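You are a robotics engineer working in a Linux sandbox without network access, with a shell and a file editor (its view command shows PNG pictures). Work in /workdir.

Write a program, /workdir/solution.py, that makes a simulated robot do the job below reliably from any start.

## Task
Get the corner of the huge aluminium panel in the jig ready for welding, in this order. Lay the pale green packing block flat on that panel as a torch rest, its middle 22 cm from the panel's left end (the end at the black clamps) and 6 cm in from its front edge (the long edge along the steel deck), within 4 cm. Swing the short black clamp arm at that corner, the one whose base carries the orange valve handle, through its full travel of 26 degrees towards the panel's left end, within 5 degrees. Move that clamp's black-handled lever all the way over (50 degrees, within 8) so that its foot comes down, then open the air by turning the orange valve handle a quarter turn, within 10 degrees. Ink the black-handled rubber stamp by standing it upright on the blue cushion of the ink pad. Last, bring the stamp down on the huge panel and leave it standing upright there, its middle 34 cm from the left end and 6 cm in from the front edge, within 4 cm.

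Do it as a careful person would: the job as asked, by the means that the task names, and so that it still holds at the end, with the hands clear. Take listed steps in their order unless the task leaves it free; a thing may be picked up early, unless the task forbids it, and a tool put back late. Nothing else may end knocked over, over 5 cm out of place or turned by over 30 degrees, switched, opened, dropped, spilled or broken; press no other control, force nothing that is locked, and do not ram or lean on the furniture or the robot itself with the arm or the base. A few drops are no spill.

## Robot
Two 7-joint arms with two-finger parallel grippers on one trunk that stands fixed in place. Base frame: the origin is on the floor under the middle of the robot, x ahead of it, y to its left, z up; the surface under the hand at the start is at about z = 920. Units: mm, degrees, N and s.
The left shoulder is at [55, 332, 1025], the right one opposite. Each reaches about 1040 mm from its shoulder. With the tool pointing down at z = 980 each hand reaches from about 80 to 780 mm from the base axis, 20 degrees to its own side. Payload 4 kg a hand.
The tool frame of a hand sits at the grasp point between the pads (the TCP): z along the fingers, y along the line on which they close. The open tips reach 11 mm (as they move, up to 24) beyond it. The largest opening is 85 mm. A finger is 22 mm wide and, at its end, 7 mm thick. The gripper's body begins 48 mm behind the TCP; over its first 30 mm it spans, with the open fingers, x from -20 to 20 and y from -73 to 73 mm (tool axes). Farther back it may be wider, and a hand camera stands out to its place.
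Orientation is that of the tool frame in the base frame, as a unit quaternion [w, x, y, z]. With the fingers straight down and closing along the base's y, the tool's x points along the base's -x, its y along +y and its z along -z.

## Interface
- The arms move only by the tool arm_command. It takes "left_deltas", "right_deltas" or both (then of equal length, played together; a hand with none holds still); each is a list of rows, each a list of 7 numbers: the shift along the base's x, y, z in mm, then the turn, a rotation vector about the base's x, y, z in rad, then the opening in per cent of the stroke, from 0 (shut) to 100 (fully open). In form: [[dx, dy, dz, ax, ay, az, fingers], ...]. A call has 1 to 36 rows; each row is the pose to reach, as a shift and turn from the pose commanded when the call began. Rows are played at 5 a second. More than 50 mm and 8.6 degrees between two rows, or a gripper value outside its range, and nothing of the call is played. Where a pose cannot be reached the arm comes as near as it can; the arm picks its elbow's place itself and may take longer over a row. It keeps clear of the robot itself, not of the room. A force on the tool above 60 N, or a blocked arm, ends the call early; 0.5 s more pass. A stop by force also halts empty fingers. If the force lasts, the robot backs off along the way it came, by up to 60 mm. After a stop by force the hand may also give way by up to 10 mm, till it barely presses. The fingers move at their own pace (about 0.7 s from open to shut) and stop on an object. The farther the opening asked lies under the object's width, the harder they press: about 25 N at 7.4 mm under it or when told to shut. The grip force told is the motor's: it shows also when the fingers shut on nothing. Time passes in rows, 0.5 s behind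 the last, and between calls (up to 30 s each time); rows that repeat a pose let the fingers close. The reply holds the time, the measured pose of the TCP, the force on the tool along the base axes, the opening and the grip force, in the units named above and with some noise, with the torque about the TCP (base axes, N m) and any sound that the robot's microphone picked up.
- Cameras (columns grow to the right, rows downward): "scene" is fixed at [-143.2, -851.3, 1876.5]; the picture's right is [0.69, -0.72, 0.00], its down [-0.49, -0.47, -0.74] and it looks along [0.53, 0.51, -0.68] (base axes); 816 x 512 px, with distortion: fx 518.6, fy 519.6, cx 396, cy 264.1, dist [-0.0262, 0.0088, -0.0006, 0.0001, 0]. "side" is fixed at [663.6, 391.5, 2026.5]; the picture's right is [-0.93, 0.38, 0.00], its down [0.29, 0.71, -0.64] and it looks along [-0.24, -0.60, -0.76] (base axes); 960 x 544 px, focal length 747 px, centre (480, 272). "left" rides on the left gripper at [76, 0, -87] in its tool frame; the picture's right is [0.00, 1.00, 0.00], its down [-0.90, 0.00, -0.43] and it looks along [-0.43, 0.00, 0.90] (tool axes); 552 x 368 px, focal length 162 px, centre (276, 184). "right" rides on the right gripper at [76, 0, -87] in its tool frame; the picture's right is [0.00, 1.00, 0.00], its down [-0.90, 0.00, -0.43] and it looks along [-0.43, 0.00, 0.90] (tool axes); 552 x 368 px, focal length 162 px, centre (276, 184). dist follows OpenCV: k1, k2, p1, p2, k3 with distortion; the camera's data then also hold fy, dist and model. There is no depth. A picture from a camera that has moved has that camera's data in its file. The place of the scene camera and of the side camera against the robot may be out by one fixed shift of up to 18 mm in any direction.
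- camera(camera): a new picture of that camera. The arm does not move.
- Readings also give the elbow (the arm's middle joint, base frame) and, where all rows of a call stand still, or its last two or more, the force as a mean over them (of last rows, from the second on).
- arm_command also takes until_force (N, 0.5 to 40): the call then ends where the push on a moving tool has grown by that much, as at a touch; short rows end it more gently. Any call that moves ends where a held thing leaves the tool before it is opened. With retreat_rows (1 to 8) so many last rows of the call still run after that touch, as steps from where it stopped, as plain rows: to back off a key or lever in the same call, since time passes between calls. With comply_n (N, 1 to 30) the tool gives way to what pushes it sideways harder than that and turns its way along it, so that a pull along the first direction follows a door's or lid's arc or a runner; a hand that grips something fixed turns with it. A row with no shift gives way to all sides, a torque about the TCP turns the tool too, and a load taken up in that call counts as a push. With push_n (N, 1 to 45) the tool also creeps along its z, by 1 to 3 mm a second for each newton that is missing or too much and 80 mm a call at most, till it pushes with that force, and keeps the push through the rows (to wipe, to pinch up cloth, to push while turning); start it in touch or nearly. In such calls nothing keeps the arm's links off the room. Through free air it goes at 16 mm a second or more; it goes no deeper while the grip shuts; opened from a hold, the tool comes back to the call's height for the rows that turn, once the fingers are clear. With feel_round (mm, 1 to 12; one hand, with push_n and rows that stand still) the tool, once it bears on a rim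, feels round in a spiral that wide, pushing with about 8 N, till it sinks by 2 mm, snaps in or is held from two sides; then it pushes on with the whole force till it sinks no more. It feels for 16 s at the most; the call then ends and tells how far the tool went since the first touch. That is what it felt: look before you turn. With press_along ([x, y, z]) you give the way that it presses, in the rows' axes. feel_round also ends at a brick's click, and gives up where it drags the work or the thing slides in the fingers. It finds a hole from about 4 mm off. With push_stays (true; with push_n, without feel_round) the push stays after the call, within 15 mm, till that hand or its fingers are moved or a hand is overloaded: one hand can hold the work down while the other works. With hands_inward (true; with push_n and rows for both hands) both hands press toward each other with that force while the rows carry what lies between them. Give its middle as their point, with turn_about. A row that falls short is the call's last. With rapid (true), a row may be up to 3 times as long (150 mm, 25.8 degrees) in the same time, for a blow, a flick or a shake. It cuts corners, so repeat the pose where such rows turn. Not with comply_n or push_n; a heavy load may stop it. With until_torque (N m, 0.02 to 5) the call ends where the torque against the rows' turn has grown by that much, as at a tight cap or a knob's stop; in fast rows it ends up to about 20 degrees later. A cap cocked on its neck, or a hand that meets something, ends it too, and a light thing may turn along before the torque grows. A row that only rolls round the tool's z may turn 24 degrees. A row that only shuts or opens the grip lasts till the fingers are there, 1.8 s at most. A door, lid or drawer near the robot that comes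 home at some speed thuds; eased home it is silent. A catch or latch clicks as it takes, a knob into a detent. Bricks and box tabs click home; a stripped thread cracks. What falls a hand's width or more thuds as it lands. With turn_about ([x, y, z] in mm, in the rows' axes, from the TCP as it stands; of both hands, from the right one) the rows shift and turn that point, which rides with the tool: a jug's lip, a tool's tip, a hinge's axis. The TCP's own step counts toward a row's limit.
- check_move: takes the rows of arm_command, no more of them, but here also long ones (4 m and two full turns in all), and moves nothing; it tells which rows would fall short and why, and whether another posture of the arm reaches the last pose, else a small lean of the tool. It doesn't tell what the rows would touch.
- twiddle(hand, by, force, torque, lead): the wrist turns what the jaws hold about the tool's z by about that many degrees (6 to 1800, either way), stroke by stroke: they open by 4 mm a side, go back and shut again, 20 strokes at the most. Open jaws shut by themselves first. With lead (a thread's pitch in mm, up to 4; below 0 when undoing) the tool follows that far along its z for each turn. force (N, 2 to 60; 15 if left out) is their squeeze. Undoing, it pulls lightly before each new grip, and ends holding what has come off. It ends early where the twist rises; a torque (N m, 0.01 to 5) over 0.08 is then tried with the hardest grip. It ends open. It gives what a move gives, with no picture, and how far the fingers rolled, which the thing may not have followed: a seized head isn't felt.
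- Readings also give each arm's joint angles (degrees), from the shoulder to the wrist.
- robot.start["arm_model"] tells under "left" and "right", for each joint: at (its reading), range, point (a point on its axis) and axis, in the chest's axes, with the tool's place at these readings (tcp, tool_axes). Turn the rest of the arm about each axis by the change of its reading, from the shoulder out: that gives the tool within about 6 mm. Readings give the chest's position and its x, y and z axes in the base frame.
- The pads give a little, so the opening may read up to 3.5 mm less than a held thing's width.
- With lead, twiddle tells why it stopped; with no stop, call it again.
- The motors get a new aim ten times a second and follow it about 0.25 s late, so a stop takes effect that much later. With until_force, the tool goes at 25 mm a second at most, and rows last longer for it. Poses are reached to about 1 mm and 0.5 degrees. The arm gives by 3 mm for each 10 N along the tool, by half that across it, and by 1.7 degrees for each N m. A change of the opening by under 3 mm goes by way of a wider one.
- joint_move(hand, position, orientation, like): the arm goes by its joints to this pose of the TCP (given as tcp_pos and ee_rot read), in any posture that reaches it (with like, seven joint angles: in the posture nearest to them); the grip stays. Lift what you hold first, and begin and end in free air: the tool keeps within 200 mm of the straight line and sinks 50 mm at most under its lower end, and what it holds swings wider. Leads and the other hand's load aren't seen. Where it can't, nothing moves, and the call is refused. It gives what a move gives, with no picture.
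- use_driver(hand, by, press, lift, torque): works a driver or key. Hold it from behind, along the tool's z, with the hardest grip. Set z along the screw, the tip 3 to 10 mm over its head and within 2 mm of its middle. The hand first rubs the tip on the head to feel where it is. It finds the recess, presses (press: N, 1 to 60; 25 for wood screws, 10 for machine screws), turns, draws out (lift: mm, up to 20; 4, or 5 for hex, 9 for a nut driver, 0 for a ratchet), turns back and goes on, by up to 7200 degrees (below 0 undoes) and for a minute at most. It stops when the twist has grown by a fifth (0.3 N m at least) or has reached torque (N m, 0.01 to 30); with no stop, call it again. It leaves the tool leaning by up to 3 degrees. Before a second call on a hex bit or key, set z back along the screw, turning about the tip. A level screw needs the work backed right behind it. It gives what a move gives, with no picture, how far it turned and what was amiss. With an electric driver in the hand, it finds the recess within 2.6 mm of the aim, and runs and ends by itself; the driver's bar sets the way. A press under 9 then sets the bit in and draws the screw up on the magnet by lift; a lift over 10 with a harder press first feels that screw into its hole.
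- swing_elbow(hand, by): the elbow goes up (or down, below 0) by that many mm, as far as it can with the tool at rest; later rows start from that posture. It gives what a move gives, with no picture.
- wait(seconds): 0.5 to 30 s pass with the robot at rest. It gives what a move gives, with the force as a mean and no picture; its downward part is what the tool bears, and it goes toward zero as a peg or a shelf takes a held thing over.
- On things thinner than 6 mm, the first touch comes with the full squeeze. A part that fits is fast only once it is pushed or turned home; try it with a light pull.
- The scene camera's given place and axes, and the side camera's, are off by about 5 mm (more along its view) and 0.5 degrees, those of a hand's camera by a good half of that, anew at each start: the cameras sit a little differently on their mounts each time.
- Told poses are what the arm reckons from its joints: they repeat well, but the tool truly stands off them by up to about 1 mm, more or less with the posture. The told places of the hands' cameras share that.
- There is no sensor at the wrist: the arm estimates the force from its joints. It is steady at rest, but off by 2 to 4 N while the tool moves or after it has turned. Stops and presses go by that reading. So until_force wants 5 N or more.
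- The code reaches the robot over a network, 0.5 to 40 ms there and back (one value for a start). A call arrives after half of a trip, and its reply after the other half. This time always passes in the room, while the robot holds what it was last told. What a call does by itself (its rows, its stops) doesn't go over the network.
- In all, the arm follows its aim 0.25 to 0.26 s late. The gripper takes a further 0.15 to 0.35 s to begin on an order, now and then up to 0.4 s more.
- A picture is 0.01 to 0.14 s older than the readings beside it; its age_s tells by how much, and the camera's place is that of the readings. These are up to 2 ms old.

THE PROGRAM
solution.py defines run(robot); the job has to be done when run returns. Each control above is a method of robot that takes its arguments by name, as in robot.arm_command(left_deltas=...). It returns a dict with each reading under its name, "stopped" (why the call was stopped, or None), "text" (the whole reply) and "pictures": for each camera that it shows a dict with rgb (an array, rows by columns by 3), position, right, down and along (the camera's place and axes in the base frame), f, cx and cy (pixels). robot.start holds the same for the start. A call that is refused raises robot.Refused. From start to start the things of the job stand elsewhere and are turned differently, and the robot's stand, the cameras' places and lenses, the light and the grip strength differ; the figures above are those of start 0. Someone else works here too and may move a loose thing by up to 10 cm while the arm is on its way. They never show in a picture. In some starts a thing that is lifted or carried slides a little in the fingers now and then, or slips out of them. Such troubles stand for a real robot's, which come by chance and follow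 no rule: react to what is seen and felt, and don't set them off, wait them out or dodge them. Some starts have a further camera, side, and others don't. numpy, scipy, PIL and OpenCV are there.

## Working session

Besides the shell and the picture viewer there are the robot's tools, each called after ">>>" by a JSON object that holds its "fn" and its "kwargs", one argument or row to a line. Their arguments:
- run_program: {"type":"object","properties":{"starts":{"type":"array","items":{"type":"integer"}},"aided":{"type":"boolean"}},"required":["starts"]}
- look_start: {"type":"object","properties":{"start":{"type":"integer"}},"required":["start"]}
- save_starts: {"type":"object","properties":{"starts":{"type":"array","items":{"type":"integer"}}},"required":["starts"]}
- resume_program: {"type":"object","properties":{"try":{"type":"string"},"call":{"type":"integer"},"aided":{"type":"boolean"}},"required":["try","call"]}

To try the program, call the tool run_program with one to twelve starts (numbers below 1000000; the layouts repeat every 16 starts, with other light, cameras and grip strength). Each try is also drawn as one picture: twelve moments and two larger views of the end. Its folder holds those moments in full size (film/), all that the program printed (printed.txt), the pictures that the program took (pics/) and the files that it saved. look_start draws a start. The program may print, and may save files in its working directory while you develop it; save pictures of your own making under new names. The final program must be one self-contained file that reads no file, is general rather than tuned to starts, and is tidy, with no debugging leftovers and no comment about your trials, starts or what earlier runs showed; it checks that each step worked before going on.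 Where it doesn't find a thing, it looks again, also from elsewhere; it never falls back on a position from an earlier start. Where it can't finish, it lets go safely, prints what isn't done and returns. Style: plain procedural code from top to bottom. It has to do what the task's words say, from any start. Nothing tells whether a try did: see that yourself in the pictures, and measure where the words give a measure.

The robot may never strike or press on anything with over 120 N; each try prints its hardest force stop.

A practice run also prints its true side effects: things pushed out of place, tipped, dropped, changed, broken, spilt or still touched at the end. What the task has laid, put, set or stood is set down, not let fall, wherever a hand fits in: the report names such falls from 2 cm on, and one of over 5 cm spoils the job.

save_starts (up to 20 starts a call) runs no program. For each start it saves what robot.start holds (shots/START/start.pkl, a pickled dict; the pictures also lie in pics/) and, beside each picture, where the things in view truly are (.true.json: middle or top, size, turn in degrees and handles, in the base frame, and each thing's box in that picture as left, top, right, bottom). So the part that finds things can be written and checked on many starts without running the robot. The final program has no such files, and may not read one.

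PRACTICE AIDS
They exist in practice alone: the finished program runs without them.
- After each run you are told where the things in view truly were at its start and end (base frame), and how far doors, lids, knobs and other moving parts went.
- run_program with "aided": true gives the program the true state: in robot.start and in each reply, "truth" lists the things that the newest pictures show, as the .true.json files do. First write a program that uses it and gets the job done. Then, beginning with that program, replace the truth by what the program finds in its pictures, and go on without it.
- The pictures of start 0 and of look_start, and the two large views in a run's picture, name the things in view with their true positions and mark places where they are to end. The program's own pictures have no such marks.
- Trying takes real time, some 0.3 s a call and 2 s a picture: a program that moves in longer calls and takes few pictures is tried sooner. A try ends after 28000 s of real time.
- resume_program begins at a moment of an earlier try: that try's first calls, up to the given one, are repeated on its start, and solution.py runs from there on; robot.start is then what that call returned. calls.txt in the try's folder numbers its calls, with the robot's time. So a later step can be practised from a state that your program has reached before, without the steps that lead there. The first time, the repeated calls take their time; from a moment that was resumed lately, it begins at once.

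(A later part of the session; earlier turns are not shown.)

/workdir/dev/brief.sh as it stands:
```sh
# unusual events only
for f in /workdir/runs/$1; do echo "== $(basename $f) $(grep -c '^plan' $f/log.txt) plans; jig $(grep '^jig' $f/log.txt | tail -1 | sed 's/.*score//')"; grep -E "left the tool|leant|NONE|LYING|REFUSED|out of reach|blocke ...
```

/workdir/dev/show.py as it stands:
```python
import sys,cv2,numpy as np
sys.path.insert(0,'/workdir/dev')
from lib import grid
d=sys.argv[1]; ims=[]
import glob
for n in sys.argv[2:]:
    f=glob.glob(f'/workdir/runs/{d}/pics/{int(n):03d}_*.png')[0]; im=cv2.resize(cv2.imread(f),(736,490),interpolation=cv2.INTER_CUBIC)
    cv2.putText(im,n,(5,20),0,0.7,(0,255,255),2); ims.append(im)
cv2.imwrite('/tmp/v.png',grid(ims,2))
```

```bash
cd /workdir && sed -n 800,1140p src/all.py
```

```text
def is_upright(pose):
    return pose[2, 2] > 0.9


def goal_poses(cell, goal):
    """The poses in which a thing may end on the cushion (goal "pad") or at a point of the jig."""
    if goal == "pad":
        return cell.things["pad"] @ shift(CUSHION_TOP * Z) @ turn(Z, (0, 180))
    return cell.jig @ shift(goal) @ turn(Z, range(0, 360, 30))


def rests_at(cell, name, goal):
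    offset = seen_from(goal_poses(cell, goal)[0], cell.things[name][:3, 3])
    askew = abs(wrap(heading(cell.things[name]) - heading(goal_poses(cell, goal)[0]), 180))
    if goal == "pad" and (askew > 20 or abs(offset[1]) > 10):
        return False
    return is_upright(cell.things[name]) and np.linalg.norm(offset) < 18


def ways_to_hold(name, pose):
    """Sets of tool poses in a thing's frame, the best set first, each with its width and opening."""
    if name == "block":
        return [(shift(1.5 * Z) @ grips((roll, roll + 180), range(-60, 61, 10), width), width, opening)
                for roll, width, opening in ((0, 40, 66), (0, 40, 52), (90, 72, FULL_GAP))]
    if is_upright(pose):
        return [(shift(STAMP_KNOB * Z) @ grips(range(0, 360, step), pitches), 28, 60)
                for step, pitches in ((15, range(-45, 46, 15)), (6, (60, 68, 74, 80)))]
    return [(shift(STAMP_KNOB * Z) @ grips((90, 270), (-70, -55, -40, 40, 55, 70)) @ shift(-10 * Z), 28, 55)]


def crowding(cell, name, way, passed_over=()):
    """Cost of how closely a thing passes other things on a way."""
    body = carried_balls(way, [(x, 0, 10, 22) for x in (-18, 0, 18)])
    return tightness(clearance(body, obstacles(cell, (name, "surfaces", *passed_over))))


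def carries(cell, name, start, goal):
    """Low ways (n, 13, 4, 4) for a thing from the pose start to its goal, and their costs."""
    ends = goal_poses(cell, goal)
    lifted = shift((CARRY_Z - start[2, 3] + 14 * (1 - start[2, 2])) * Z) @ start
    s, ways, costs = np.linspace(0, 1, 11), [], []
    for end, (swerve, rise) in product(ends, ((0, 0), (-70, 0), (70, 0), (-130, 0), (130, 0), (0, 60))):
        aside = unit(np.cross(Z, end[:3, 3] - start[:3, 3]) + 1e-6 * X)
        detour = np.outer(swerve * np.sin(np.pi * s), aside) + np.outer(rise * np.minimum(3 - 3 * s, 1), Z)
        way = shift(detour) @ between(lifted, shift((CARRY_Z - end[2, 3]) * Z) @ end, s)
        ways.append([start, *way, end])
        costs.append(0.1 * abs(wrap(heading(end) - heading(start))) + 0.08 * abs(swerve) + rise
                     + crowding(cell, name, way[1:-1], ("pad",)))
    return np.array(ways), np.array(costs)


def stand_off(poses):
    return shift(25 * Z) @ poses @ shift(-45 * Z)


def carrying_paths(cell, name, start, goal, holds, width, opening):
    """Tool paths that come in, hold a thing, take it to its goal and leave; their costs and stages."""
    ways, costs = carries(cell, name, start, goal)
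    held = (ways[:, None] @ holds[:, None]).reshape(-1, *ways.shape[1:])
    paths = np.hstack([stand_off(held[:, :1]), held, stand_off(held[:, -1:])])
    before, during, after = (stage_of(cell, gap, (name,), ("surfaces",)) for gap in (opening, width, width + 16))
    return (paths, np.repeat(costs, len(holds)) + 0.8 * lean(held).mean(1),
            [before] * 2 + [during] * (held.shape[1] - 2) + [after] * 2)


def sliding_paths(cell):
    """Tool paths that bring the fingertips just over the block and go on towards the deck's front."""
    block = cell.things["block"]
    way = place(cell.jig, DECK_FRONT) - block[:3, 3]
    slide = shift(np.outer(np.linspace(0, min(np.linalg.norm(way), 130), 6), unit(way)))
    holds = grips(np.degrees(np.arctan2(way[1], way[0])) + np.arange(-12, 13, 4), (0, 20, 40, 55, 69, 72), 0)
    holds = np.vstack([spin(roll * holds[:, :3, 2]) @ holds for roll in (0, -0.6, 0.6)])
    held = slide @ shift(block[:3, 3] + (BLOCK_TOP + 7) * Z + 8 * unit(way)) @ holds[:, None]
    paths = np.hstack([stand_off(held[:, :1]), held[:, :1], shift(-4 * Z) @ held, stand_off(held[:, -1:])])
    costs = crowding(cell, "block", slide[1:] @ block) + 0.2 * lean(holds) + 10 * np.abs(holds[:, 2, 1])
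    before, during = (stage_of(cell, gap, ("block",), ("surfaces",)) for gap in (FULL_GAP, 0))
    return paths, costs, [before] * 2 + [during] * (len(slide) + 1)


def holds_width(cell, width):
    return -6 < finger_gap(cell) - width < 4


def is_holding(cell):
    return finger_gap(cell) > NARROWEST_HOLD


def close_in(cell, name, path, opening):
    """Takes the hand from the first pose of a path on to a thing, and tells whether it got there.
    The thing may be moved at any time, so the camera checks on it on the way."""
    planned = cell.things[name]
    if not see(cell, name) or strayed(cell.things[name], planned) > 12:
        return False
    pose = cell.things[name]
    askew = wrap(heading(pose) - heading(planned), 180) if name == "block" else 0
    path[:3] = shift(pose[:3, 3]) @ turn(Z, askew) @ shift(-planned[:3, 3]) @ path[:3]
    for target in between(path[0], path[1], (0.4, 0.7, 1)):
        glide(cell, [target], opening, until_force=10)
        if apart(tool_pose(cell), target, 0) > 5 or not see(cell, name) or strayed(cell.things[name], pose) > 10:
            return False
    cell.things[name] = pose
    return True


def slide_block(cell):
    """Draws the block over the deck, out from where the hand can't grip it. Tells whether it could set about that."""
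    far_back = seen_from(cell.jig, cell.things["block"][:3, 3])[0] < DECK_FRONT[0] - 30
    path = reach(cell, *sliding_paths(cell)) if far_back else None
    if path is None:
        return False
    if close_in(cell, "block", path, FULL_GAP):
        set_fingers(cell, 0)
        glide(cell, [shift(-12 * Z) @ path[1]], 0, 6, until_force=6)
        glide(cell, [shift((path[-2] - path[2])[:3, 3]) @ tool_pose(cell)], 0, 30, push_n=8, press_along=[0, 0, -1])
    glide(cell, [stand_off(tool_pose(cell))], finger_gap(cell), 60)
    set_fingers(cell, FULL_GAP)
    return True


def pick_up(cell, name, goal):
    """Grips a thing in a way that also suits its goal. Returns the rest of the path, or None."""
    for holds, width, opening in ways_to_hold(name, cell.things[name]):
        path = reach(cell, *carrying_paths(cell, name, cell.things[name], goal, holds, width, opening))
        if path is not None:
            break
    else:
        if not (name == "block" and slide_block(cell)):
            hover(cell, place(cell.jig, DECK_MIDDLE))
        return None
    if close_in(cell, name, path, opening):
        set_fingers(cell, 0)
        if holds_width(cell, width):
            cell.hold = np.linalg.inv(cell.things[name]) @ tool_pose(cell)
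            return path[1:]
        set_fingers(cell, opening)
    glide(cell, path[:1], opening, 60)
    return None


def strayed(pose, former):
    """How far a thing has moved, counting a turn by what it does to the thing's ends."""
    return apart(pose, former, 0) + 0.3 * abs(wrap(heading(pose) - heading(former), 180))


def bear(cell, path):
    """Takes the held thing through the poses, and tells whether it is still held at their end.
    Near the pad, which a slipping thing would drag along, the grip is checked every few mm."""
    poses = subdivided([tool_pose(cell), *path], 22)
    stops = np.nonzero(apart(poses, cell.things["pad"], 0) < 160)[0] + 1 if "pad" in cell.things else []
    return all(not glide(cell, piece, 0, 70) and is_holding(cell) for piece in np.split(poses, stops) if len(piece))


def carry(cell, name, goal, path):
    """Takes the held thing to just over its goal, after the pad if that has been moved meanwhile,
    else back. Returns the tool's pose for setting it down, or None if it has left the fingers."""
    width, trail = finger_gap(cell), [path[0]]
    for _ in range(4):
        trail.extend(path[1:-2])
        if not bear(cell, path[1:-2]):
            break
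        if goal != "pad":
            return path[-2]
        former = cell.things["pad"]
        if spot(cell, "pad", look(cell)):
            if strayed(cell.things["pad"], former) < 12:
                return shift(cell.things["pad"][:3, 3] - former[:3, 3]) @ path[-2]
        elif not see_from_afar(cell, "pad"):
            break
        start = tool_pose(cell) @ np.linalg.inv(cell.hold)
        paths, costs, stages = carrying_paths(cell, name, start, goal, cell.hold[None], width, width)
        motion = choose_motion(cell, paths[:, 1:], costs, stages[1:], held=(name,))
        if motion is None:
            break
        path = motion.path
    way_back = trail[apart(np.array(trail), tool_pose(cell)).argmin():0:-1]
    return trail[0] if is_holding(cell) and bear(cell, way_back) else None


def set_down(cell, pose):
    """Lowers what the hand may hold till it touches down at about that pose, lets go and draws back."""
    if is_holding(cell):
        glide(cell, [shift((tool_pose(cell) - pose)[2, 3] * Z) @ pose], 0, 50)
        glide(cell, [shift(-8 * Z) @ pose], 0, 12, until_force=6)
        if tool_pose(cell)[2, 3] > pose[2, 3] + 3:
            glide(cell, [shift(-8 * Z) @ pose], 0, 8, until_force=9)
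    set_fingers(cell, max(finger_gap(cell), 28) + 16)
    cell.hold = None
    glide(cell, [stand_off(tool_pose(cell))], finger_gap(cell), 60)


def put(cell, name, goal):
    """Moves a thing to its goal, and tells whether it is then seen resting there."""
    for _ in range(10):
        if (goal == "pad" and not find(cell, "pad")) or not find(cell, name):
            return False
        if rests_at(cell, name, goal):
            return True
        path = pick_up(cell, name, goal)
        if path is not None:
            pose = carry(cell, name, goal, path)
            set_down(cell, shift(-40 * Z) @ tool_pose(cell) if pose is None else pose)
    return False


# ---------------------------------------------------------------- clamp and valve

def hinge_paths(cell, part, angles):
    """Tool paths that come in, move a part through these angles and leave; their costs and stages."""
    if part == "arm":
        pushes = grips(range(0, 360, 15), range(-100, 101, 10), 0)
        holds = np.vstack(shift(ARM_PUSH_POINTS)[:, None] @ turn(X, 90) @ pushes)[:, None]
        costs = np.add.outer((0, 20), 0.3 * lean(pushes)).ravel()
    elif part == "lever":
        holds = shift(KNOB_BALL) @ turn(Y, 22) @ grips(range(0, 360, 15), range(-120, 121, 15))[:, None]
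        costs = 0.1 * lean(holds[:, 0])
    else:
        # The fingers fork the handle loosely, leaning away from the pillar at first and about upright at last.
        first = np.vstack(turn(X, [[0], [-10], [-20]]) @ turn(Y, range(-30, 31, 10)))
        last = spin(0.2 * np.array([0 * X, X, -X, Y, -Y]))
        leans = np.vstack(between(first[:, None, None], last[:, None], np.linspace(0, 1, len(angles))))
        holds = np.vstack([shift(48 * X) @ leans @ fork @ shift(-6 * Z) for fork in grips((0, 180), [0])])
        costs = 0.7 * lean(holds[:, 0]) + 2 * lean(holds[:, -1])
    held = hinge_pose(cell, part, angles) @ holds
    kind = PARTS[part]
    paths = np.hstack([held[:, :1] @ shift(-kind.way_in * Z), held, held[:, -1:] @ shift(-kind.way_in * Z)])
    gaps = [kind.opening] * 2 + [kind.width] * (len(angles) - 2) + [kind.opening] * 2
    return paths, costs, [stage_of(cell, gap, (), (part,), **{part: angle})
                          for gap, angle in zip(gaps, np.pad(angles, 1, "edge").clip(0, kind.travel))]


def stroke(cell, kind, poses, angles):
    """Follows the poses of a part's arc, giving way sideways, until it resists; the last stretch
    slowly. Returns the angle at which the hand then stands."""
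    give = np.zeros(3)
    for before, pose in zip(poses[:-2], poses[1:-1]):
        if glide(cell, [shift(give) @ pose], kind.gap, 25, until_force=kind.push):
            break
        along, force = unit((pose - before)[:3, 3]), tool_force(cell)
        sideways = force - (force @ along) * along
        give += 0.12 * sideways * (np.linalg.norm(sideways) > 7)
    else:
        glide(cell, [shift(give) @ poses[-1]], kind.gap, 7, until_force=12)
    fine = np.linspace(angles[0], angles[-1], 200)
    arc = np.column_stack([np.interp(fine, angles, poses[:, axis, 3]) for axis in range(3)])
    return fine[np.linalg.norm(arc + give - tool_pose(cell)[:3, 3], axis=1).argmin()]


def work(cell, part):
    """Moves the clamp arm, the lever or the valve handle to its end, and tells whether it stays there."""
    kind = PARTS[part]
    for _ in range(4):
        first, last = cell.angles[part] - 2 * (part == "arm"), kind.travel - kind.beyond
        angles = np.append(np.linspace(first, max(first + 1, last), 8), kind.travel + kind.beyond)
        path, planned = reach(cell, *hinge_paths(cell, part, angles)), cell.jig
        if path is None:
            hover(cell, place(cell.jig, DECK_MIDDLE))
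            continue
        if part == "valve" and see_valve(cell):
            path = cell.jig @ np.linalg.inv(planned) @ path
        if not glide(cell, path[1:2], kind.opening, until_force=kind.push):
            set_fingers(cell, 0)
        gripped = holds_width(cell, kind.width)
        if gripped:
            set_fingers(cell, kind.gap)
            cell.angles[part] = stroke(cell, kind, path[1:-1], angles)
        set_fingers(cell, kind.opening)
        stays = gripped and still_there(cell, part)
        glide(cell, [tool_pose(cell) @ shift(-kind.way_in * Z)], kind.opening, 60)
        if part == "valve":
            stays = see_valve(cell) or stays
        excess = cell.angles[part] - kind.travel
        if stays and excess > -0.7 * kind.beyond:
            if part == "arm":
                # Where its end stop was felt places the jig better than the camera does.
                cell.jig = cell.jig @ shift(np.radians(excess) * ARM_PUSH_POINTS[0][0] * Y)
            cell.angles[part] = kind.travel
            return True
    return False


def still_there(cell, part):
    """Feels whether a part that has just been let go has stayed where the hand left it."""
    if part == "arm":
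        end, push = tool_pose(cell), hinge_pose(cell, "arm")[:3, 1]
        glide(cell, [shift(-25 * push) @ end], 0, 50)
        touched = glide(cell, [shift(6 * push) @ end], 0, 10, until_force=8)
        return bool(touched) and apart(tool_pose(cell), end, 0) < 8
    set_fingers(cell, 0)
    there = holds_width(cell, PARTS[part].width)
    set_fingers(cell, PARTS[part].opening)
    return there


# ---------------------------------------------------------------- the job

def check_and_withdraw(cell):
    """Draws the hand up and looks whether block and stamp are still in place."""
    middle = place(cell.jig, np.mean([BLOCK_GOAL, STAMP_GOAL], 0))
    hover(cell, middle)
    done = put(cell, "block", BLOCK_GOAL) and put(cell, "stamp", STAMP_GOAL)
    hover(cell, middle)
    return done


def run(robot):
    cell = SimpleNamespace(
        robot=robot, readings=dict(robot.start), random=np.random.default_rng(0), hand=None, hold=None,
        arms={hand: read_arm(robot.start, hand) for hand in ("left", "right")},
        mount_errors={camera: np.zeros(3) for camera in robot.start["pictures"]},
        jig=None, doubt=30, things={}, angles=dict.fromkeys(PARTS, 0))
    steps = [
        ("find the jig", find_jig, ()),
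        ("lay the packing block on the panel", put, ("block", BLOCK_GOAL)),
        ("swing the short clamp arm", work, ("arm",)),
        ("move the clamp's lever over", work, ("lever",)),
        ("open the air valve", work, ("valve",)),
        ("ink the stamp", put, ("stamp", "pad")),
        ("stand the stamp on the panel", put, ("stamp", STAMP_GOAL)),
        ("confirm that block and stamp are in place", check_and_withdraw, ()),
    ]
    for number, (label, step, arguments) in enumerate(steps):
        try:
            done = step(cell, *arguments)
        except robot.Refused as refusal:
            print("The robot refused a move:", refusal)
            done = False
        if not done:
            if cell.hold is not None:
                set_down(cell, shift(-100 * Z) @ tool_pose(cell))
            print("Not done:", "; ".join(label for label, _, _ in steps[number:]))
            return
        print("Done:", label)
```

```bash
cd /workdir && ls runs | tail -8; cat dev/spy.py; sh dev/brief.sh '018_*' | cut -c1-220 | tail -40
```

```text
012_start15
013_start3
013_start5
014_start1
015_start1
016_start1
017_start1
018_start17


# ---- development wrapper
import time as _time
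_log=open('log.txt','w',buffering=1)
def log(*a): print(*a,file=_log)
NAMES={'block':'packing block','stamp':'rubber stamp','pad':'ink pad top'}
class Spy:
    def __init__(s, robot):
        s.r=robot; s.start=robot.start; s.Refused=robot.Refused; s.truth={}; s.n=0; s.note(robot.start); s.t=_time.process_time()
    def note(s,r):
        for x in r.get('truth',[]): s.truth[x['name']+(' top' if 'top' in x else '')]=x
    def __getattr__(s,name):
        f=getattr(s.r,name)
        def g(**kw):
            cpu=_time.process_time()-s.t; s.n+=1
            try: r=f(**kw)
            except s.Refused as e:
                log('   #',s.n,name,'REFUSED',e); raise
            s.note(r); h=kw.get('hand') or ('left' if 'left_deltas' in kw else 'right')
            o={k:v for k,v in kw.items() if k not in('left_deltas','right_deltas','position','orientation','like','hand')}
            rows=kw.get(h+'_deltas')
            if name=='camera': log('   #',s.n,'camera',kw['camera'])
            else:
                ex=[l[:110] for l in r['text'].split('\n') if not l.startswith(('left_','right_','chest','clock','right joints','left joints','stops so','hardest'))]
                log('   #',s.n,name[:5],'dq%.1f'%np.abs(np.subtract(kw['like'],r[h+'_joint angles'])).max() if 'like' in kw else '',len(rows) if rows else '',*o.values(),'t',r['clock'],'p',r.get(h+'_tcp_pos'),'F',r.get(h+'_wrist_force'),'gap',r.get(h+'_finger_gap'),'q',[int(v) for v in r.get(h+'_joint angles',[])],'cpu %.1f'%cpu if cpu>1 else '',*ex)
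            s.t=_time.process_time()
            return r
        return g
def _wrap(name,after):
    f=globals()[name]
    def g(*a,**k):
        r=f(*a,**k); after(r,*a); return r
    globals()[name]=g
def _spot(r,cell,name,*a):
    t=SPY.truth.get(NAMES[name]); main=len(a)<2 or a[1]<0.65
    tt=t and (t.get('centre') or t.get('top'),t['yaw'],t.get('tilt'))
    if r:
        p=cell.things[name]; e=np.linalg.norm(p[:2,3]-tt[0][:2]) if t else 0
        if main or e>7: log('spot',name,'' if main else 'aside',p[:3,3].round(),round(heading(p)),'up' if p[2,2]>.9 else 'LYING','fit %.2f'%cell.fit,'err %.0f'%e,'dyaw %.0f'%wrap(heading(p)-tt[1],180) if t else '',tt if t and(e>7 or tt[2]) else '')
    elif main: log('spot',name,'NOT SEEN',tt)
def _jig(r,*a):
    t=SPY.truth.get('front short clamp arm')
    log('jig',r[0][:2,3].round(1),'%.2f score %.1f'%(heading(r[0]),r[1]),'err',t and (r[0][:2,3]-t['pivot'][:2]).round(1))
_wrap('spot',_spot); _wrap('jig_roughly',_jig); _wrap('jig_exactly',_jig)
_wrap('choose_motion',lambda r,cell,paths,*a: log('plan',paths.shape[:2],'NONE' if r is None else 'lean %.0f'%lean(r.path[0]),*[float(v) for v in getattr(cell,'debug','')]))
for _n in('stroke','still_there','rests_at','put','work','hover','close_in','slide_block'):
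    _wrap(_n,lambda r,*a,_n=_n: log(_n,*[x for x in a if isinstance(x,str)],'->',r))
def _sv(r,cell):
    t=SPY.truth.get('front short clamp arm'); log('see_valve',r,cell.angles['valve'],'jig',cell.jig[:2,3].round(1),t and t['pivot'][:2])
_wrap('see_valve',_sv)
_wrap('mount_error',lambda r,*a: log('mount',r.round(1)))
_run=run
def run(robot):
    global SPY
    SPY=Spy(robot)
    _run(SPY)
== 018_start17 37 plans; jig  42.9 err [-2.  0.]
plan (1872, 15) NONE 4.0 21.0 22.0 52.0 nan
plan (1872, 15) NONE 4.0 21.0 22.0 52.0 nan
plan (1872, 15) NONE 59.0 57.0 57.0 5870.0 -1.19
plan (1872, 15) NONE 16.0 53.0 94.0 17012.0 nan
plan (1872, 15) NONE 16.0 53.0 94.0 17198.0 -0.46
   # 42 arm_c  10 9 t 124.7 p [119.0, 869.1, 968.3] F [-0.8, -0.6, 0.4] gap 72.2  stopped in row 7 (left hand): the force on the tool changed by as much as was asked; the commanded pose now 
plan (2016, 15) NONE 22.0 26.0 64.0 167.0 0.48
plan (12, 14) NONE 16.0 60.0 70.0 8555.0 nan
plan (2016, 15) NONE 16.0 60.0 70.0 8555.0 nan
plan (12, 14) NONE 59.0 60.0 65.0 3766.0 -1.77
plan (2016, 15) NONE 59.0 60.0 65.0 3766.0 -1.77
plan (12, 14) NONE 49.0 50.0 139.0 223.0 -1.57
plan (2016, 15) NONE 49.0 50.0 139.0 223.0 -1.57
plan (12, 14) NONE 16.0 60.0 70.0 7377.0 nan
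plan (2016, 15) NONE 16.0 60.0 70.0 7377.0 nan
plan (12, 14) NONE 59.0 59.0 65.0 4547.0 -1.65
plan (2016, 15) NONE 59.0 59.0 65.0 4547.0 -1.65
plan (12, 14) NONE 59.0 60.0 65.0 4664.0 -1.61
plan (2016, 15) NONE 59.0 60.0 65.0 4664.0 -1.61
spot stamp  [ 334. 1093.  932.] 28 LYING fit 0.63 err 63 dyaw -52 ([392.0, 1116.0, 934.0], -100.0, 89)
plan (144, 15) NONE 11.0 49.0 66.0 122.0 nan
spot stamp  [ 356. 1122.  932.] 78 LYING fit 0.62 err 36 dyaw -2 ([392.0, 1116.0, 934.0], -100.0, 89)
plan (144, 15) NONE 1.0 21.0 21.0 33.0 nan
spot stamp  [ 356. 1122.  932.] 77 LYING fit 0.63 err 37 dyaw -3 ([392.0, 1116.0, 934.0], -100.0, 89)
plan (144, 15) NONE 0.0 21.0 21.0 29.0 nan
put stamp pad -> False
```

```bash
cd /workdir && wc -l runs/018_start17/log.txt runs/017_*/log.txt; grep -n "stamp" runs/018_start17/log.txt | cut -c1-200 | head -80
```

```text
  544 runs/018_start17/log.txt
  256 runs/017_start1/log.txt
  800 total
4:spot stamp aside [ 359. 1113.  920.] 112 up fit 0.94 err 21 dyaw -1 ([358.0, 1092.0, 957.0], -67.0, 0)
6:spot stamp aside [ 362. 1098.  920.] 110 up fit 0.86 err 7 dyaw -3 ([358.0, 1092.0, 957.0], -67.0, 0)
9:spot stamp aside [ 362. 1101.  920.] 110 up fit 0.90 err 10 dyaw -3 ([358.0, 1092.0, 957.0], -67.0, 0)
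164:spot stamp  [ 354. 1093.  920.] 112 up fit 0.67 err 4 dyaw -1 
165:rests_at stamp pad -> False
178:spot stamp  [ 360. 1092.  920.] 115 up fit 0.78 err 2 dyaw 2 
181:spot stamp  [ 359. 1092.  920.] 111 up fit 0.80 err 1 dyaw -2 
184:spot stamp  [ 359. 1093.  920.] 114 up fit 0.78 err 2 dyaw 1 
187:spot stamp  [ 359. 1091.  920.] 114 up fit 0.76 err 2 dyaw 1 
188:close_in stamp -> True
219:spot stamp  [ 360. 1091.  920.] 114 up fit 0.78 err 2 dyaw 0 
220:rests_at stamp pad -> False
233:spot stamp  [ 359. 1091.  920.] 110 up fit 0.78 err 1 dyaw -4 
236:spot stamp  [ 360. 1092.  920.] 111 up fit 0.79 err 2 dyaw -3 
239:spot stamp  [ 359. 1092.  920.] 114 up fit 0.78 err 1 dyaw 0 
242:spot stamp  [ 360. 1092.  920.] 110 up fit 0.76 err 2 dyaw -4 
243:close_in stamp -> True
275:spot stamp  [ 360. 1092.  920.] 110 up fit 0.77 err 1 dyaw -4 
276:rests_at stamp pad -> False
289:spot stamp  [ 361. 1093.  920.] 113 up fit 0.80 err 2 dyaw -1 
292:spot stamp  [ 361. 1092.  920.] 115 up fit 0.80 err 2 dyaw 1 
295:spot stamp  [ 360. 1093.  920.] 114 up fit 0.78 err 1 dyaw 0 
298:spot stamp  [ 360. 1093.  920.] 114 up fit 0.77 err 1 dyaw 0 
299:close_in stamp -> True
327:spot stamp  [ 361. 1092.  920.] 116 up fit 0.80 err 2 dyaw 1 
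328:rests_at stamp pad -> False
341:spot stamp  [ 360. 1092.  920.] 114 up fit 0.78 err 1 dyaw -1 
344:spot stamp  [ 361. 1093.  920.] 114 up fit 0.78 err 1 dyaw -1 
347:spot stamp  [ 361. 1093.  920.] 113 up fit 0.78 err 1 dyaw -2 
350:spot stamp  [ 362. 1093.  920.] 113 up fit 0.75 err 2 dyaw -2 
351:close_in stamp -> True
383:spot stamp  [ 360. 1092.  920.] 112 up fit 0.77 err 1 dyaw -3 
384:rests_at stamp pad -> False
397:spot stamp  [ 360. 1093.  920.] 113 up fit 0.78 err 0 dyaw -2 
400:spot stamp  [ 360. 1093.  920.] 114 up fit 0.78 err 0 dyaw -1 
403:spot stamp  [ 361. 1092.  920.] 114 up fit 0.76 err 2 dyaw -1 
406:spot stamp  [ 362. 1094.  920.] 114 up fit 0.74 err 2 dyaw -1 
407:close_in stamp -> True
439:spot stamp  [ 360. 1094.  920.] 114 up fit 0.77 err 1 dyaw -1 
440:rests_at stamp pad -> False
453:spot stamp  [ 360. 1093.  920.] 115 up fit 0.77 err 1 dyaw 0 
456:spot stamp  [ 362. 1094.  920.] 113 up fit 0.77 err 2 dyaw -2 
459:spot stamp  [ 361. 1093.  920.] 114 up fit 0.76 err 1 dyaw -1 
462:spot stamp  [ 362. 1093.  920.] 113 up fit 0.73 err 2 dyaw -2 
463:close_in stamp -> True
495:spot stamp  [ 360. 1094.  920.] 116 up fit 0.77 err 1 dyaw 1 
496:rests_at stamp pad -> False
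502:spot stamp  [ 360. 1093.  920.] 112 up fit 0.78 err 0 dyaw -3 
505:spot stamp  [ 361. 1093.  920.] 114 up fit 0.78 err 1 dyaw -1 
508:spot stamp  [ 361. 1093.  920.] 117 up fit 0.76 err 1 dyaw 2 
511:spot stamp  [ 362. 1094.  920.] 113 up fit 0.75 err 2 dyaw -2 
512:close_in stamp -> True
520:spot stamp  [ 334. 1093.  932.] 28 LYING fit 0.63 err 63 dyaw -52 ([392.0, 1116.0, 934.0], -100.0, 89)
521:rests_at stamp pad -> False
529:spot stamp  [ 356. 1122.  932.] 78 LYING fit 0.62 err 36 dyaw -2 ([392.0, 1116.0, 934.0], -100.0, 89)
530:rests_at stamp pad -> False
538:spot stamp  [ 356. 1122.  932.] 77 LYING fit 0.63 err 37 dyaw -3 ([392.0, 1116.0, 934.0], -100.0, 89)
539:rests_at stamp pad -> False
544:put stamp pad -> False
```

```bash
cd /workdir && sed -n 160,222p runs/018_start17/log.txt | cut -c1-230; echo ......; sed -n 494,522p runs/018_start17/log.txt | cut -c1-230
```

```text
work valve -> True
   # 109 camera left
spot pad  [ 390. 1221.  920.] 126 up fit 0.67 err 5 dyaw 0 
   # 110 camera left
spot stamp  [ 354. 1093.  920.] 112 up fit 0.67 err 4 dyaw -1 
rests_at stamp pad -> False
plan (2016, 15) NONE 22.0 26.0 64.0 167.0 0.48
plan (2880, 15) lean 74 14.0 49.0 61.0 143.0 -1.69
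   # 111 joint dq0.8  t 303.3 p [561.1, 676.2, 1202.7] F [-1.0, -0.5, 0.1] gap 42.2 q [-19, 39, 21, 25, 5, 103, 31] cpu 6.2
   # 112 joint dq0.3  t 304.7 p [541.3, 737.0, 1224.2] F [0.5, 0.5, -1.2] gap 42.2 q [-29, 37, 5, 25, 16, 98, 30] 
   # 113 joint dq0.2  t 306.2 p [495.2, 794.1, 1231.3] F [0.4, -0.6, 0.3] gap 42.2 q [-44, 34, -11, 30, 21, 93, 30] 
   # 114 joint dq1.9  t 307.9 p [437.1, 840.2, 1229.2] F [0.1, -0.4, 0.7] gap 42.2 q [-63, 31, -26, 37, 18, 87, 30] 
   # 115 joint dq2.3  t 309.6 p [381.7, 876.7, 1220.2] F [1.7, -1.4, 1.2] gap 42.2 q [-84, 31, -43, 46, 14, 79, 31] 
   # 116 joint dq2.5  t 311.2 p [337.3, 913.1, 1192.3] F [-0.1, -0.3, 1.5] gap 42.2 q [-105, 35, -60, 59, 11, 63, 34] 
   # 117 joint dq2.2  t 313.0 p [313.1, 966.9, 1132.3] F [0.2, -0.9, 2.5] gap 42.2 q [-120, 51, -78, 72, 22, 42, 33] 
   # 118 joint dq4.1  t 315.8 p [313.8, 1065.1, 1019.4] F [1.2, -3.1, 2.8] gap 42.2 q [-120, 84, -94, 76, 62, 23, 23] 
   # 119 arm_c  5 t 317.7 p [313.8, 1065.1, 1019.5] F [1.3, -2.4, 2.2] gap 59.9 q [-120, 84, -94, 76, 62, 23, 23] 
   # 120 camera left
spot stamp  [ 360. 1092.  920.] 115 up fit 0.78 err 2 dyaw 2 
   # 121 arm_c  3 10 t 319.9 p [333.6, 1074.8, 1002.9] F [-0.1, 0.0, 0.3] gap 59.9 q [-117, 86, -92, 74, 63, 21, 24] 
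   # 122 camera left
spot stamp  [ 359. 1092.  920.] 111 up fit 0.80 err 1 dyaw -2 
   # 123 arm_c  2 10 t 321.7 p [344.6, 1080.9, 993.0] F [-1.9, 0.8, 0.7] gap 59.9 q [-115, 86, -92, 72, 63, 21, 25] 
   # 124 camera left
spot stamp  [ 359. 1093.  920.] 114 up fit 0.78 err 2 dyaw 1 
   # 125 arm_c  2 10 t 323.5 p [354.9, 1089.3, 981.5] F [-0.5, 0.4, -1.4] gap 59.9 q [-114, 88, -92, 70, 63, 20, 26] 
   # 126 camera left
spot stamp  [ 359. 1091.  920.] 114 up fit 0.76 err 2 dyaw 1 
close_in stamp -> True
   # 127 arm_c  5 t 326.2 p [354.7, 1089.1, 982.0] F [0.4, -0.4, -0.4] gap 27.8 q [-114, 88, -92, 70, 63, 20, 26] 
   # 128 arm_c  6 t 327.9 p [357.0, 1114.5, 1020.3] F [0.4, -0.4, -0.7] gap 27.8 q [-111, 83, -92, 65, 64, 22, 22] 
   # 129 arm_c  3 t 329.0 p [360.6, 1128.4, 1019.6] F [-0.9, 0.1, -1.3] gap 27.8 q [-109, 83, -91, 63, 64, 21, 21] 
   # 130 arm_c  2 t 330.0 p [364.0, 1139.5, 1018.8] F [0.1, -0.7, 0.2] gap 27.8 q [-108, 83, -90, 61, 64, 20, 20] 
   # 131 arm_c  3 t 331.1 p [367.8, 1153.3, 1020.8] F [0.5, -1.2, -0.5] gap 27.8 q [-106, 82, -88, 58, 64, 19, 19] 
   # 132 arm_c  3 t 332.2 p [370.9, 1165.9, 1019.1] F [0.0, -1.8, -1.1] gap 27.8 q [-104, 82, -88, 55, 64, 19, 19] 
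   # 133 arm_c  3 t 333.3 p [376.1, 1178.4, 1019.5] F [-0.4, -1.0, -0.9] gap 27.8 q [-102, 82, -87, 52, 64, 19, 18] 
   # 134 arm_c  3 t 334.4 p [377.8, 1191.3, 1019.9] F [-0.8, -0.3, -0.9] gap 27.8 q [-100, 82, -86, 49, 64, 19, 18] 
   # 135 arm_c  3 t 335.5 p [382.7, 1204.2, 1019.9] F [-0.2, -0.3, -1.3] gap 27.8 q [-98, 82, -85, 46, 64, 18, 17] 
   # 136 arm_c  2 t 336.5 p [385.7, 1216.1, 1019.8] F [-0.4, -0.9, -1.8] gap 27.8 q [-96, 82, -85, 43, 64, 18, 17] 
   # 137 camera left
spot pad NOT SEEN ([393.0, 1225.0, 934.0], -54.0, None)
   # 138 camera scene
spot pad  [ 396. 1248.  920.] 123 up fit 0.83 err 23 dyaw -3 ([393.0, 1225.0, 934.0], -54.0, None)
plan (12, 14) NONE 16.0 60.0 70.0 8555.0 nan
   # 139 arm_c  2 t 344.1 p [385.9, 1217.7, 1019.6] F [0.1, -0.3, -1.7] gap 27.8 q [-96, 82, -85, 42, 63, 20, 18] cpu 6.5
   # 140 arm_c  3 t 345.2 p [382.3, 1203.8, 1020.6] F [-0.1, 0.1, -0.5] gap 27.8 q [-98, 83, -87, 46, 66, 19, 18] 
   # 141 arm_c  3 t 346.3 p [378.4, 1191.4, 1018.8] F [1.6, -0.6, -1.1] gap 27.8 q [-100, 82, -88, 49, 65, 20, 18] 
   # 142 arm_c  3 t 347.4 p [375.7, 1177.5, 1020.5] F [1.0, -1.2, -0.9] gap 27.8 q [-102, 82, -87, 53, 65, 19, 17] 
   # 143 arm_c  2 t 348.3 p [370.5, 1166.1, 1019.0] F [-0.9, 0.9, -1.5] gap 27.8 q [-104, 82, -88, 55, 65, 19, 18] 
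   # 144 arm_c  3 t 349.4 p [368.7, 1153.6, 1019.4] F [-0.4, -0.7, -1.3] gap 27.8 q [-106, 82, -88, 58, 64, 19, 19] 
   # 145 arm_c  3 t 350.6 p [363.0, 1140.5, 1019.9] F [-0.2, -0.8, -0.4] gap 27.8 q [-108, 83, -90, 61, 63, 20, 21] 
   # 146 arm_c  6 t 352.3 p [355.6, 1088.7, 1019.4] F [0.3, -0.5, -1.2] gap 27.8 q [-113, 85, -94, 69, 63, 23, 24] 
   # 147 arm_c  2 t 353.2 p [355.0, 1088.2, 1020.3] F [0.3, -0.7, -1.2] gap 27.8 q [-113, 84, -94, 69, 63, 23, 24] 
   # 148 arm_c  21 6 t 357.8 p [355.3, 1088.8, 981.7] F [0.5, 1.4, 1.2] gap 27.8 q [-114, 88, -92, 71, 64, 20, 25]  stopped in row 20 (left hand): the force on the tool changed by as much as was asked; the commanded pose now l
   # 149 arm_c  5 t 359.7 p [355.3, 1088.8, 981.3] F [0.2, 1.8, 0.3] gap 44.0 q [-114, 88, -92, 71, 64, 20, 25] 
   # 150 arm_c  6 t 361.5 p [319.5, 1064.4, 1018.2] F [0.6, 1.2, 0.2] gap 44.0 q [-119, 84, -92, 77, 62, 21, 23] 
   # 151 camera left
spot pad  [ 393. 1223.  920.] 124 up fit 0.94 err 2 dyaw -2 
   # 152 camera left
spot stamp  [ 360. 1091.  920.] 114 up fit 0.78 err 2 dyaw 0 
rests_at stamp pad -> False
plan (2016, 15) NONE 16.0 60.0 70.0 8555.0 nan
plan (2880, 15) lean 74 13.0 49.0 60.0 132.0 -1.62
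......
   # 363 camera left
spot stamp  [ 360. 1094.  920.] 116 up fit 0.77 err 1 dyaw 1 
rests_at stamp pad -> False
plan (2016, 15) NONE 59.0 60.0 65.0 4664.0 -1.61
plan (2880, 15) lean 74 11.0 49.0 66.0 122.0 nan
   # 364 arm_c  5 t 743.5 p [322.3, 1063.5, 1018.7] F [-0.9, -2.0, 0.4] gap 44.0 q [-119, 86, -96, 81, 88, 22, 0] cpu 4.9
   # 365 arm_c  5 t 745.4 p [321.9, 1063.9, 1019.1] F [-1.1, -0.7, -0.4] gap 59.9 q [-119, 86, -96, 81, 87, 22, 0] 
   # 366 camera left
spot stamp  [ 360. 1093.  920.] 112 up fit 0.78 err 0 dyaw -3 
   # 367 arm_c  3 10 t 747.4 p [334.8, 1073.1, 1003.9] F [-1.0, -1.0, 1.6] gap 59.9 q [-117, 87, -95, 79, 88, 22, 0] 
   # 368 camera left
spot stamp  [ 361. 1093.  920.] 114 up fit 0.78 err 1 dyaw -1 
   # 369 arm_c  2 10 t 749.2 p [345.1, 1081.1, 992.8] F [1.1, 0.1, -0.1] gap 59.9 q [-115, 88, -95, 77, 88, 21, 1] 
   # 370 camera left
spot stamp  [ 361. 1093.  920.] 117 up fit 0.76 err 1 dyaw 2 
   # 371 arm_c  2 10 t 751.0 p [355.9, 1089.1, 981.6] F [0.5, 0.4, -0.2] gap 59.9 q [-114, 89, -94, 75, 88, 20, 2] 
   # 372 camera left
spot stamp  [ 362. 1094.  920.] 113 up fit 0.75 err 2 dyaw -2 
close_in stamp -> True
   # 373 arm_c  5 t 753.8 p [355.8, 1089.0, 981.8] F [0.0, 1.0, -0.4] gap 27.8 q [-114, 89, -94, 75, 88, 20, 2] 
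   # 374 arm_c  7 t 755.7 p [390.3, 1102.9, 1019.4] F [1.1, 0.8, -1.0] gap 0.0 q [-108, 84, -93, 70, 89, 21, -2] 
   # 375 arm_c  5 t 757.8 p [390.7, 1102.5, 1019.5] F [1.0, 0.8, -0.7] gap 43.7 q [-108, 84, -93, 70, 89, 21, -2] 
   # 376 arm_c  6 t 759.5 p [357.7, 1074.9, 1057.3] F [0.0, 0.8, -0.9] gap 43.7 q [-114, 81, -95, 77, 88, 23, -6] 
   # 377 camera left
spot pad  [ 395. 1226.  920.] 127 up fit 0.67 err 3 dyaw 1 
   # 378 camera left
spot stamp  [ 334. 1093.  932.] 28 LYING fit 0.63 err 63 dyaw -52 ([392.0, 1116.0, 934.0], -100.0, 89)
rests_at stamp pad -> False
plan (144, 15) NONE 11.0 49.0 66.0 122.0 nan
```

```bash
cd /workdir && grep -n "close_in stamp" runs/017_start1/log.txt; n=$(grep -n "close_in stamp -> True" runs/017_start1/log.txt | head -1 | cut -d: -f1); sed -n "$((n-12)),$((n+10))p" runs/017_start1/log.txt | cut -c1-230; ls runs/018_start17 runs/018_start17/pics | head -30
```

```text
192:close_in stamp -> True
   # 128 arm_c  5 t 306.6 p [318.5, 1070.6, 1019.5] F [1.2, 4.8, -2.8] gap 60.5 q [-118, 84, -94, 72, 51, 26, 36]  hardest press of base, trunk or arm so far: 37 N
   # 129 camera left
spot stamp  [ 360. 1093.  920.] 112 up fit 0.80 err 2 dyaw -1 
   # 130 arm_c  3 10 t 308.6 p [332.0, 1076.3, 1003.5] F [-0.8, 0.2, -0.3] gap 60.5 q [-117, 87, -94, 70, 53, 25, 36]  hardest press of base, trunk or arm so far: 37 N
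   # 131 camera left
spot stamp  [ 359. 1092.  920.] 114 up fit 0.80 err 1 dyaw 1 
   # 132 arm_c  2 10 t 310.3 p [344.4, 1083.5, 993.0] F [-0.5, -0.7, 0.1] gap 60.5 q [-114, 88, -94, 68, 53, 26, 37]  hardest press of base, trunk or arm so far: 37 N
   # 133 camera left
spot stamp  [ 359. 1093.  920.] 114 up fit 0.80 err 1 dyaw 1 
   # 134 arm_c  2 10 t 312.0 p [355.1, 1090.7, 981.2] F [1.4, -1.1, -0.1] gap 60.5 q [-113, 89, -94, 67, 54, 25, 38]  hardest press of base, trunk or arm so far: 37 N
   # 135 camera left
spot stamp  [ 359. 1092.  920.] 113 up fit 0.77 err 1 dyaw 0 
close_in stamp -> True
   # 136 arm_c  5 t 314.6 p [354.9, 1090.4, 982.1] F [1.3, -0.5, 1.0] gap 27.2 q [-113, 89, -94, 67, 54, 24, 38]  hardest press of base, trunk or arm so far: 37 N
   # 137 arm_c  7 t 316.5 p [330.7, 1119.8, 1019.3] F [0.6, -0.3, 0.4] gap 0.0 q [-112, 86, -95, 61, 51, 28, 38]  hardest press of base, trunk or arm so far: 37 N
   # 138 arm_c  5 t 318.7 p [330.5, 1119.7, 1019.3] F [0.1, 0.0, 0.6] gap 44.5 q [-112, 85, -94, 61, 51, 27, 37]  hardest press of base, trunk or arm so far: 37 N
   # 139 arm_c  6 t 320.4 p [294.5, 1095.6, 1056.7] F [0.5, -0.6, -0.3] gap 44.5 q [-118, 82, -96, 67, 52, 29, 34]  hardest press of base, trunk or arm so far: 37 N
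   # 140 camera left
spot pad  [ 396. 1226.  920.] 128 up fit 0.87 err 3 dyaw 2 
   # 141 camera left
spot stamp NOT SEEN ([422.0, 1119.0, 934.0], -71.0, 89)
   # 142 camera scene
spot stamp  [ 386. 1104.  932.] 107 LYING fit 0.80 err 39 dyaw -2 ([422.0, 1119.0, 934.0], -71.0, 89)
runs/018_start17:
calls.txt
film
film.png
log.txt
pics
printed.txt
solution.py

runs/018_start17/pics:
000_left.json
000_left.png
000_right.json
000_right.png
000_scene.json
000_scene.png
000_side.json
000_side.png
008_left.json
008_left.png
009_left.json
009_left.png
010_left.json
010_left.png
021_left.json
021_left.png
024_left.json
024_left.png
026_left.json
026_left.png
```

```bash
cd /workdir && ls runs; grep -l "left the tool\|leaves the tool\|left the" runs/*/log.txt; grep -h "left the" runs/*/log.txt | cut -c1-260 | head -20
```

```text
003_start1
004_start2
005_start0
005_start2
006_start10
006_start11
006_start4
006_start6
007_start10
007_start2
007_start3
007_start5
008_start4
009_start2
010_start10
010_start2
011_start12
011_start3
011_start5
011_start7
011_start8
011_start9
012_start0
012_start12
012_start13
012_start14
012_start15
013_start3
013_start5
014_start1
015_start1
016_start1
017_start1
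018_start17
runs/011_start12/log.txt
runs/012_start12/log.txt
   # 122 arm_c 26 t 256.1 p [487.5, -611.2, 1033.4] F [1.9, 0.1, -0.9] gap 0.0 q [-21, 28, 20, 72, -9, 80, 74]  stopped in row 18 (right hand): the held thing left the tool; the commanded pose is now the measured one
   # 29 arm_c 3 9 t 47.3 p [446.5, -629.0, 984.1] F [1.9, -0.4, -0.4] gap 0.0 q [-50, 41, 1, 64, -21, 95, -43]  stopped in row 3 (right hand): the held thing left the tool; the commanded pose is now the measured one
```

```bash
cd /workdir && python3 dev/show.py 018_start17 372 377 126 137 && echo ok
```

```text
Traceback (most recent call last):
  File "/workdir/dev/show.py", line 7, in <module>
    f=glob.glob(f'/workdir/runs/{d}/pics/{int(n):03d}_*.png')[0]; im=cv2.resize(cv2.imread(f),(736,490),interpolation=cv2.INTER_CUBIC)
      ~~~~~~~~~~~~~~~~~~~~~~~~~~~~~~~~~~~~~~~~~~~~~~~~~~~~~~~^^^
IndexError: list index out of range
```

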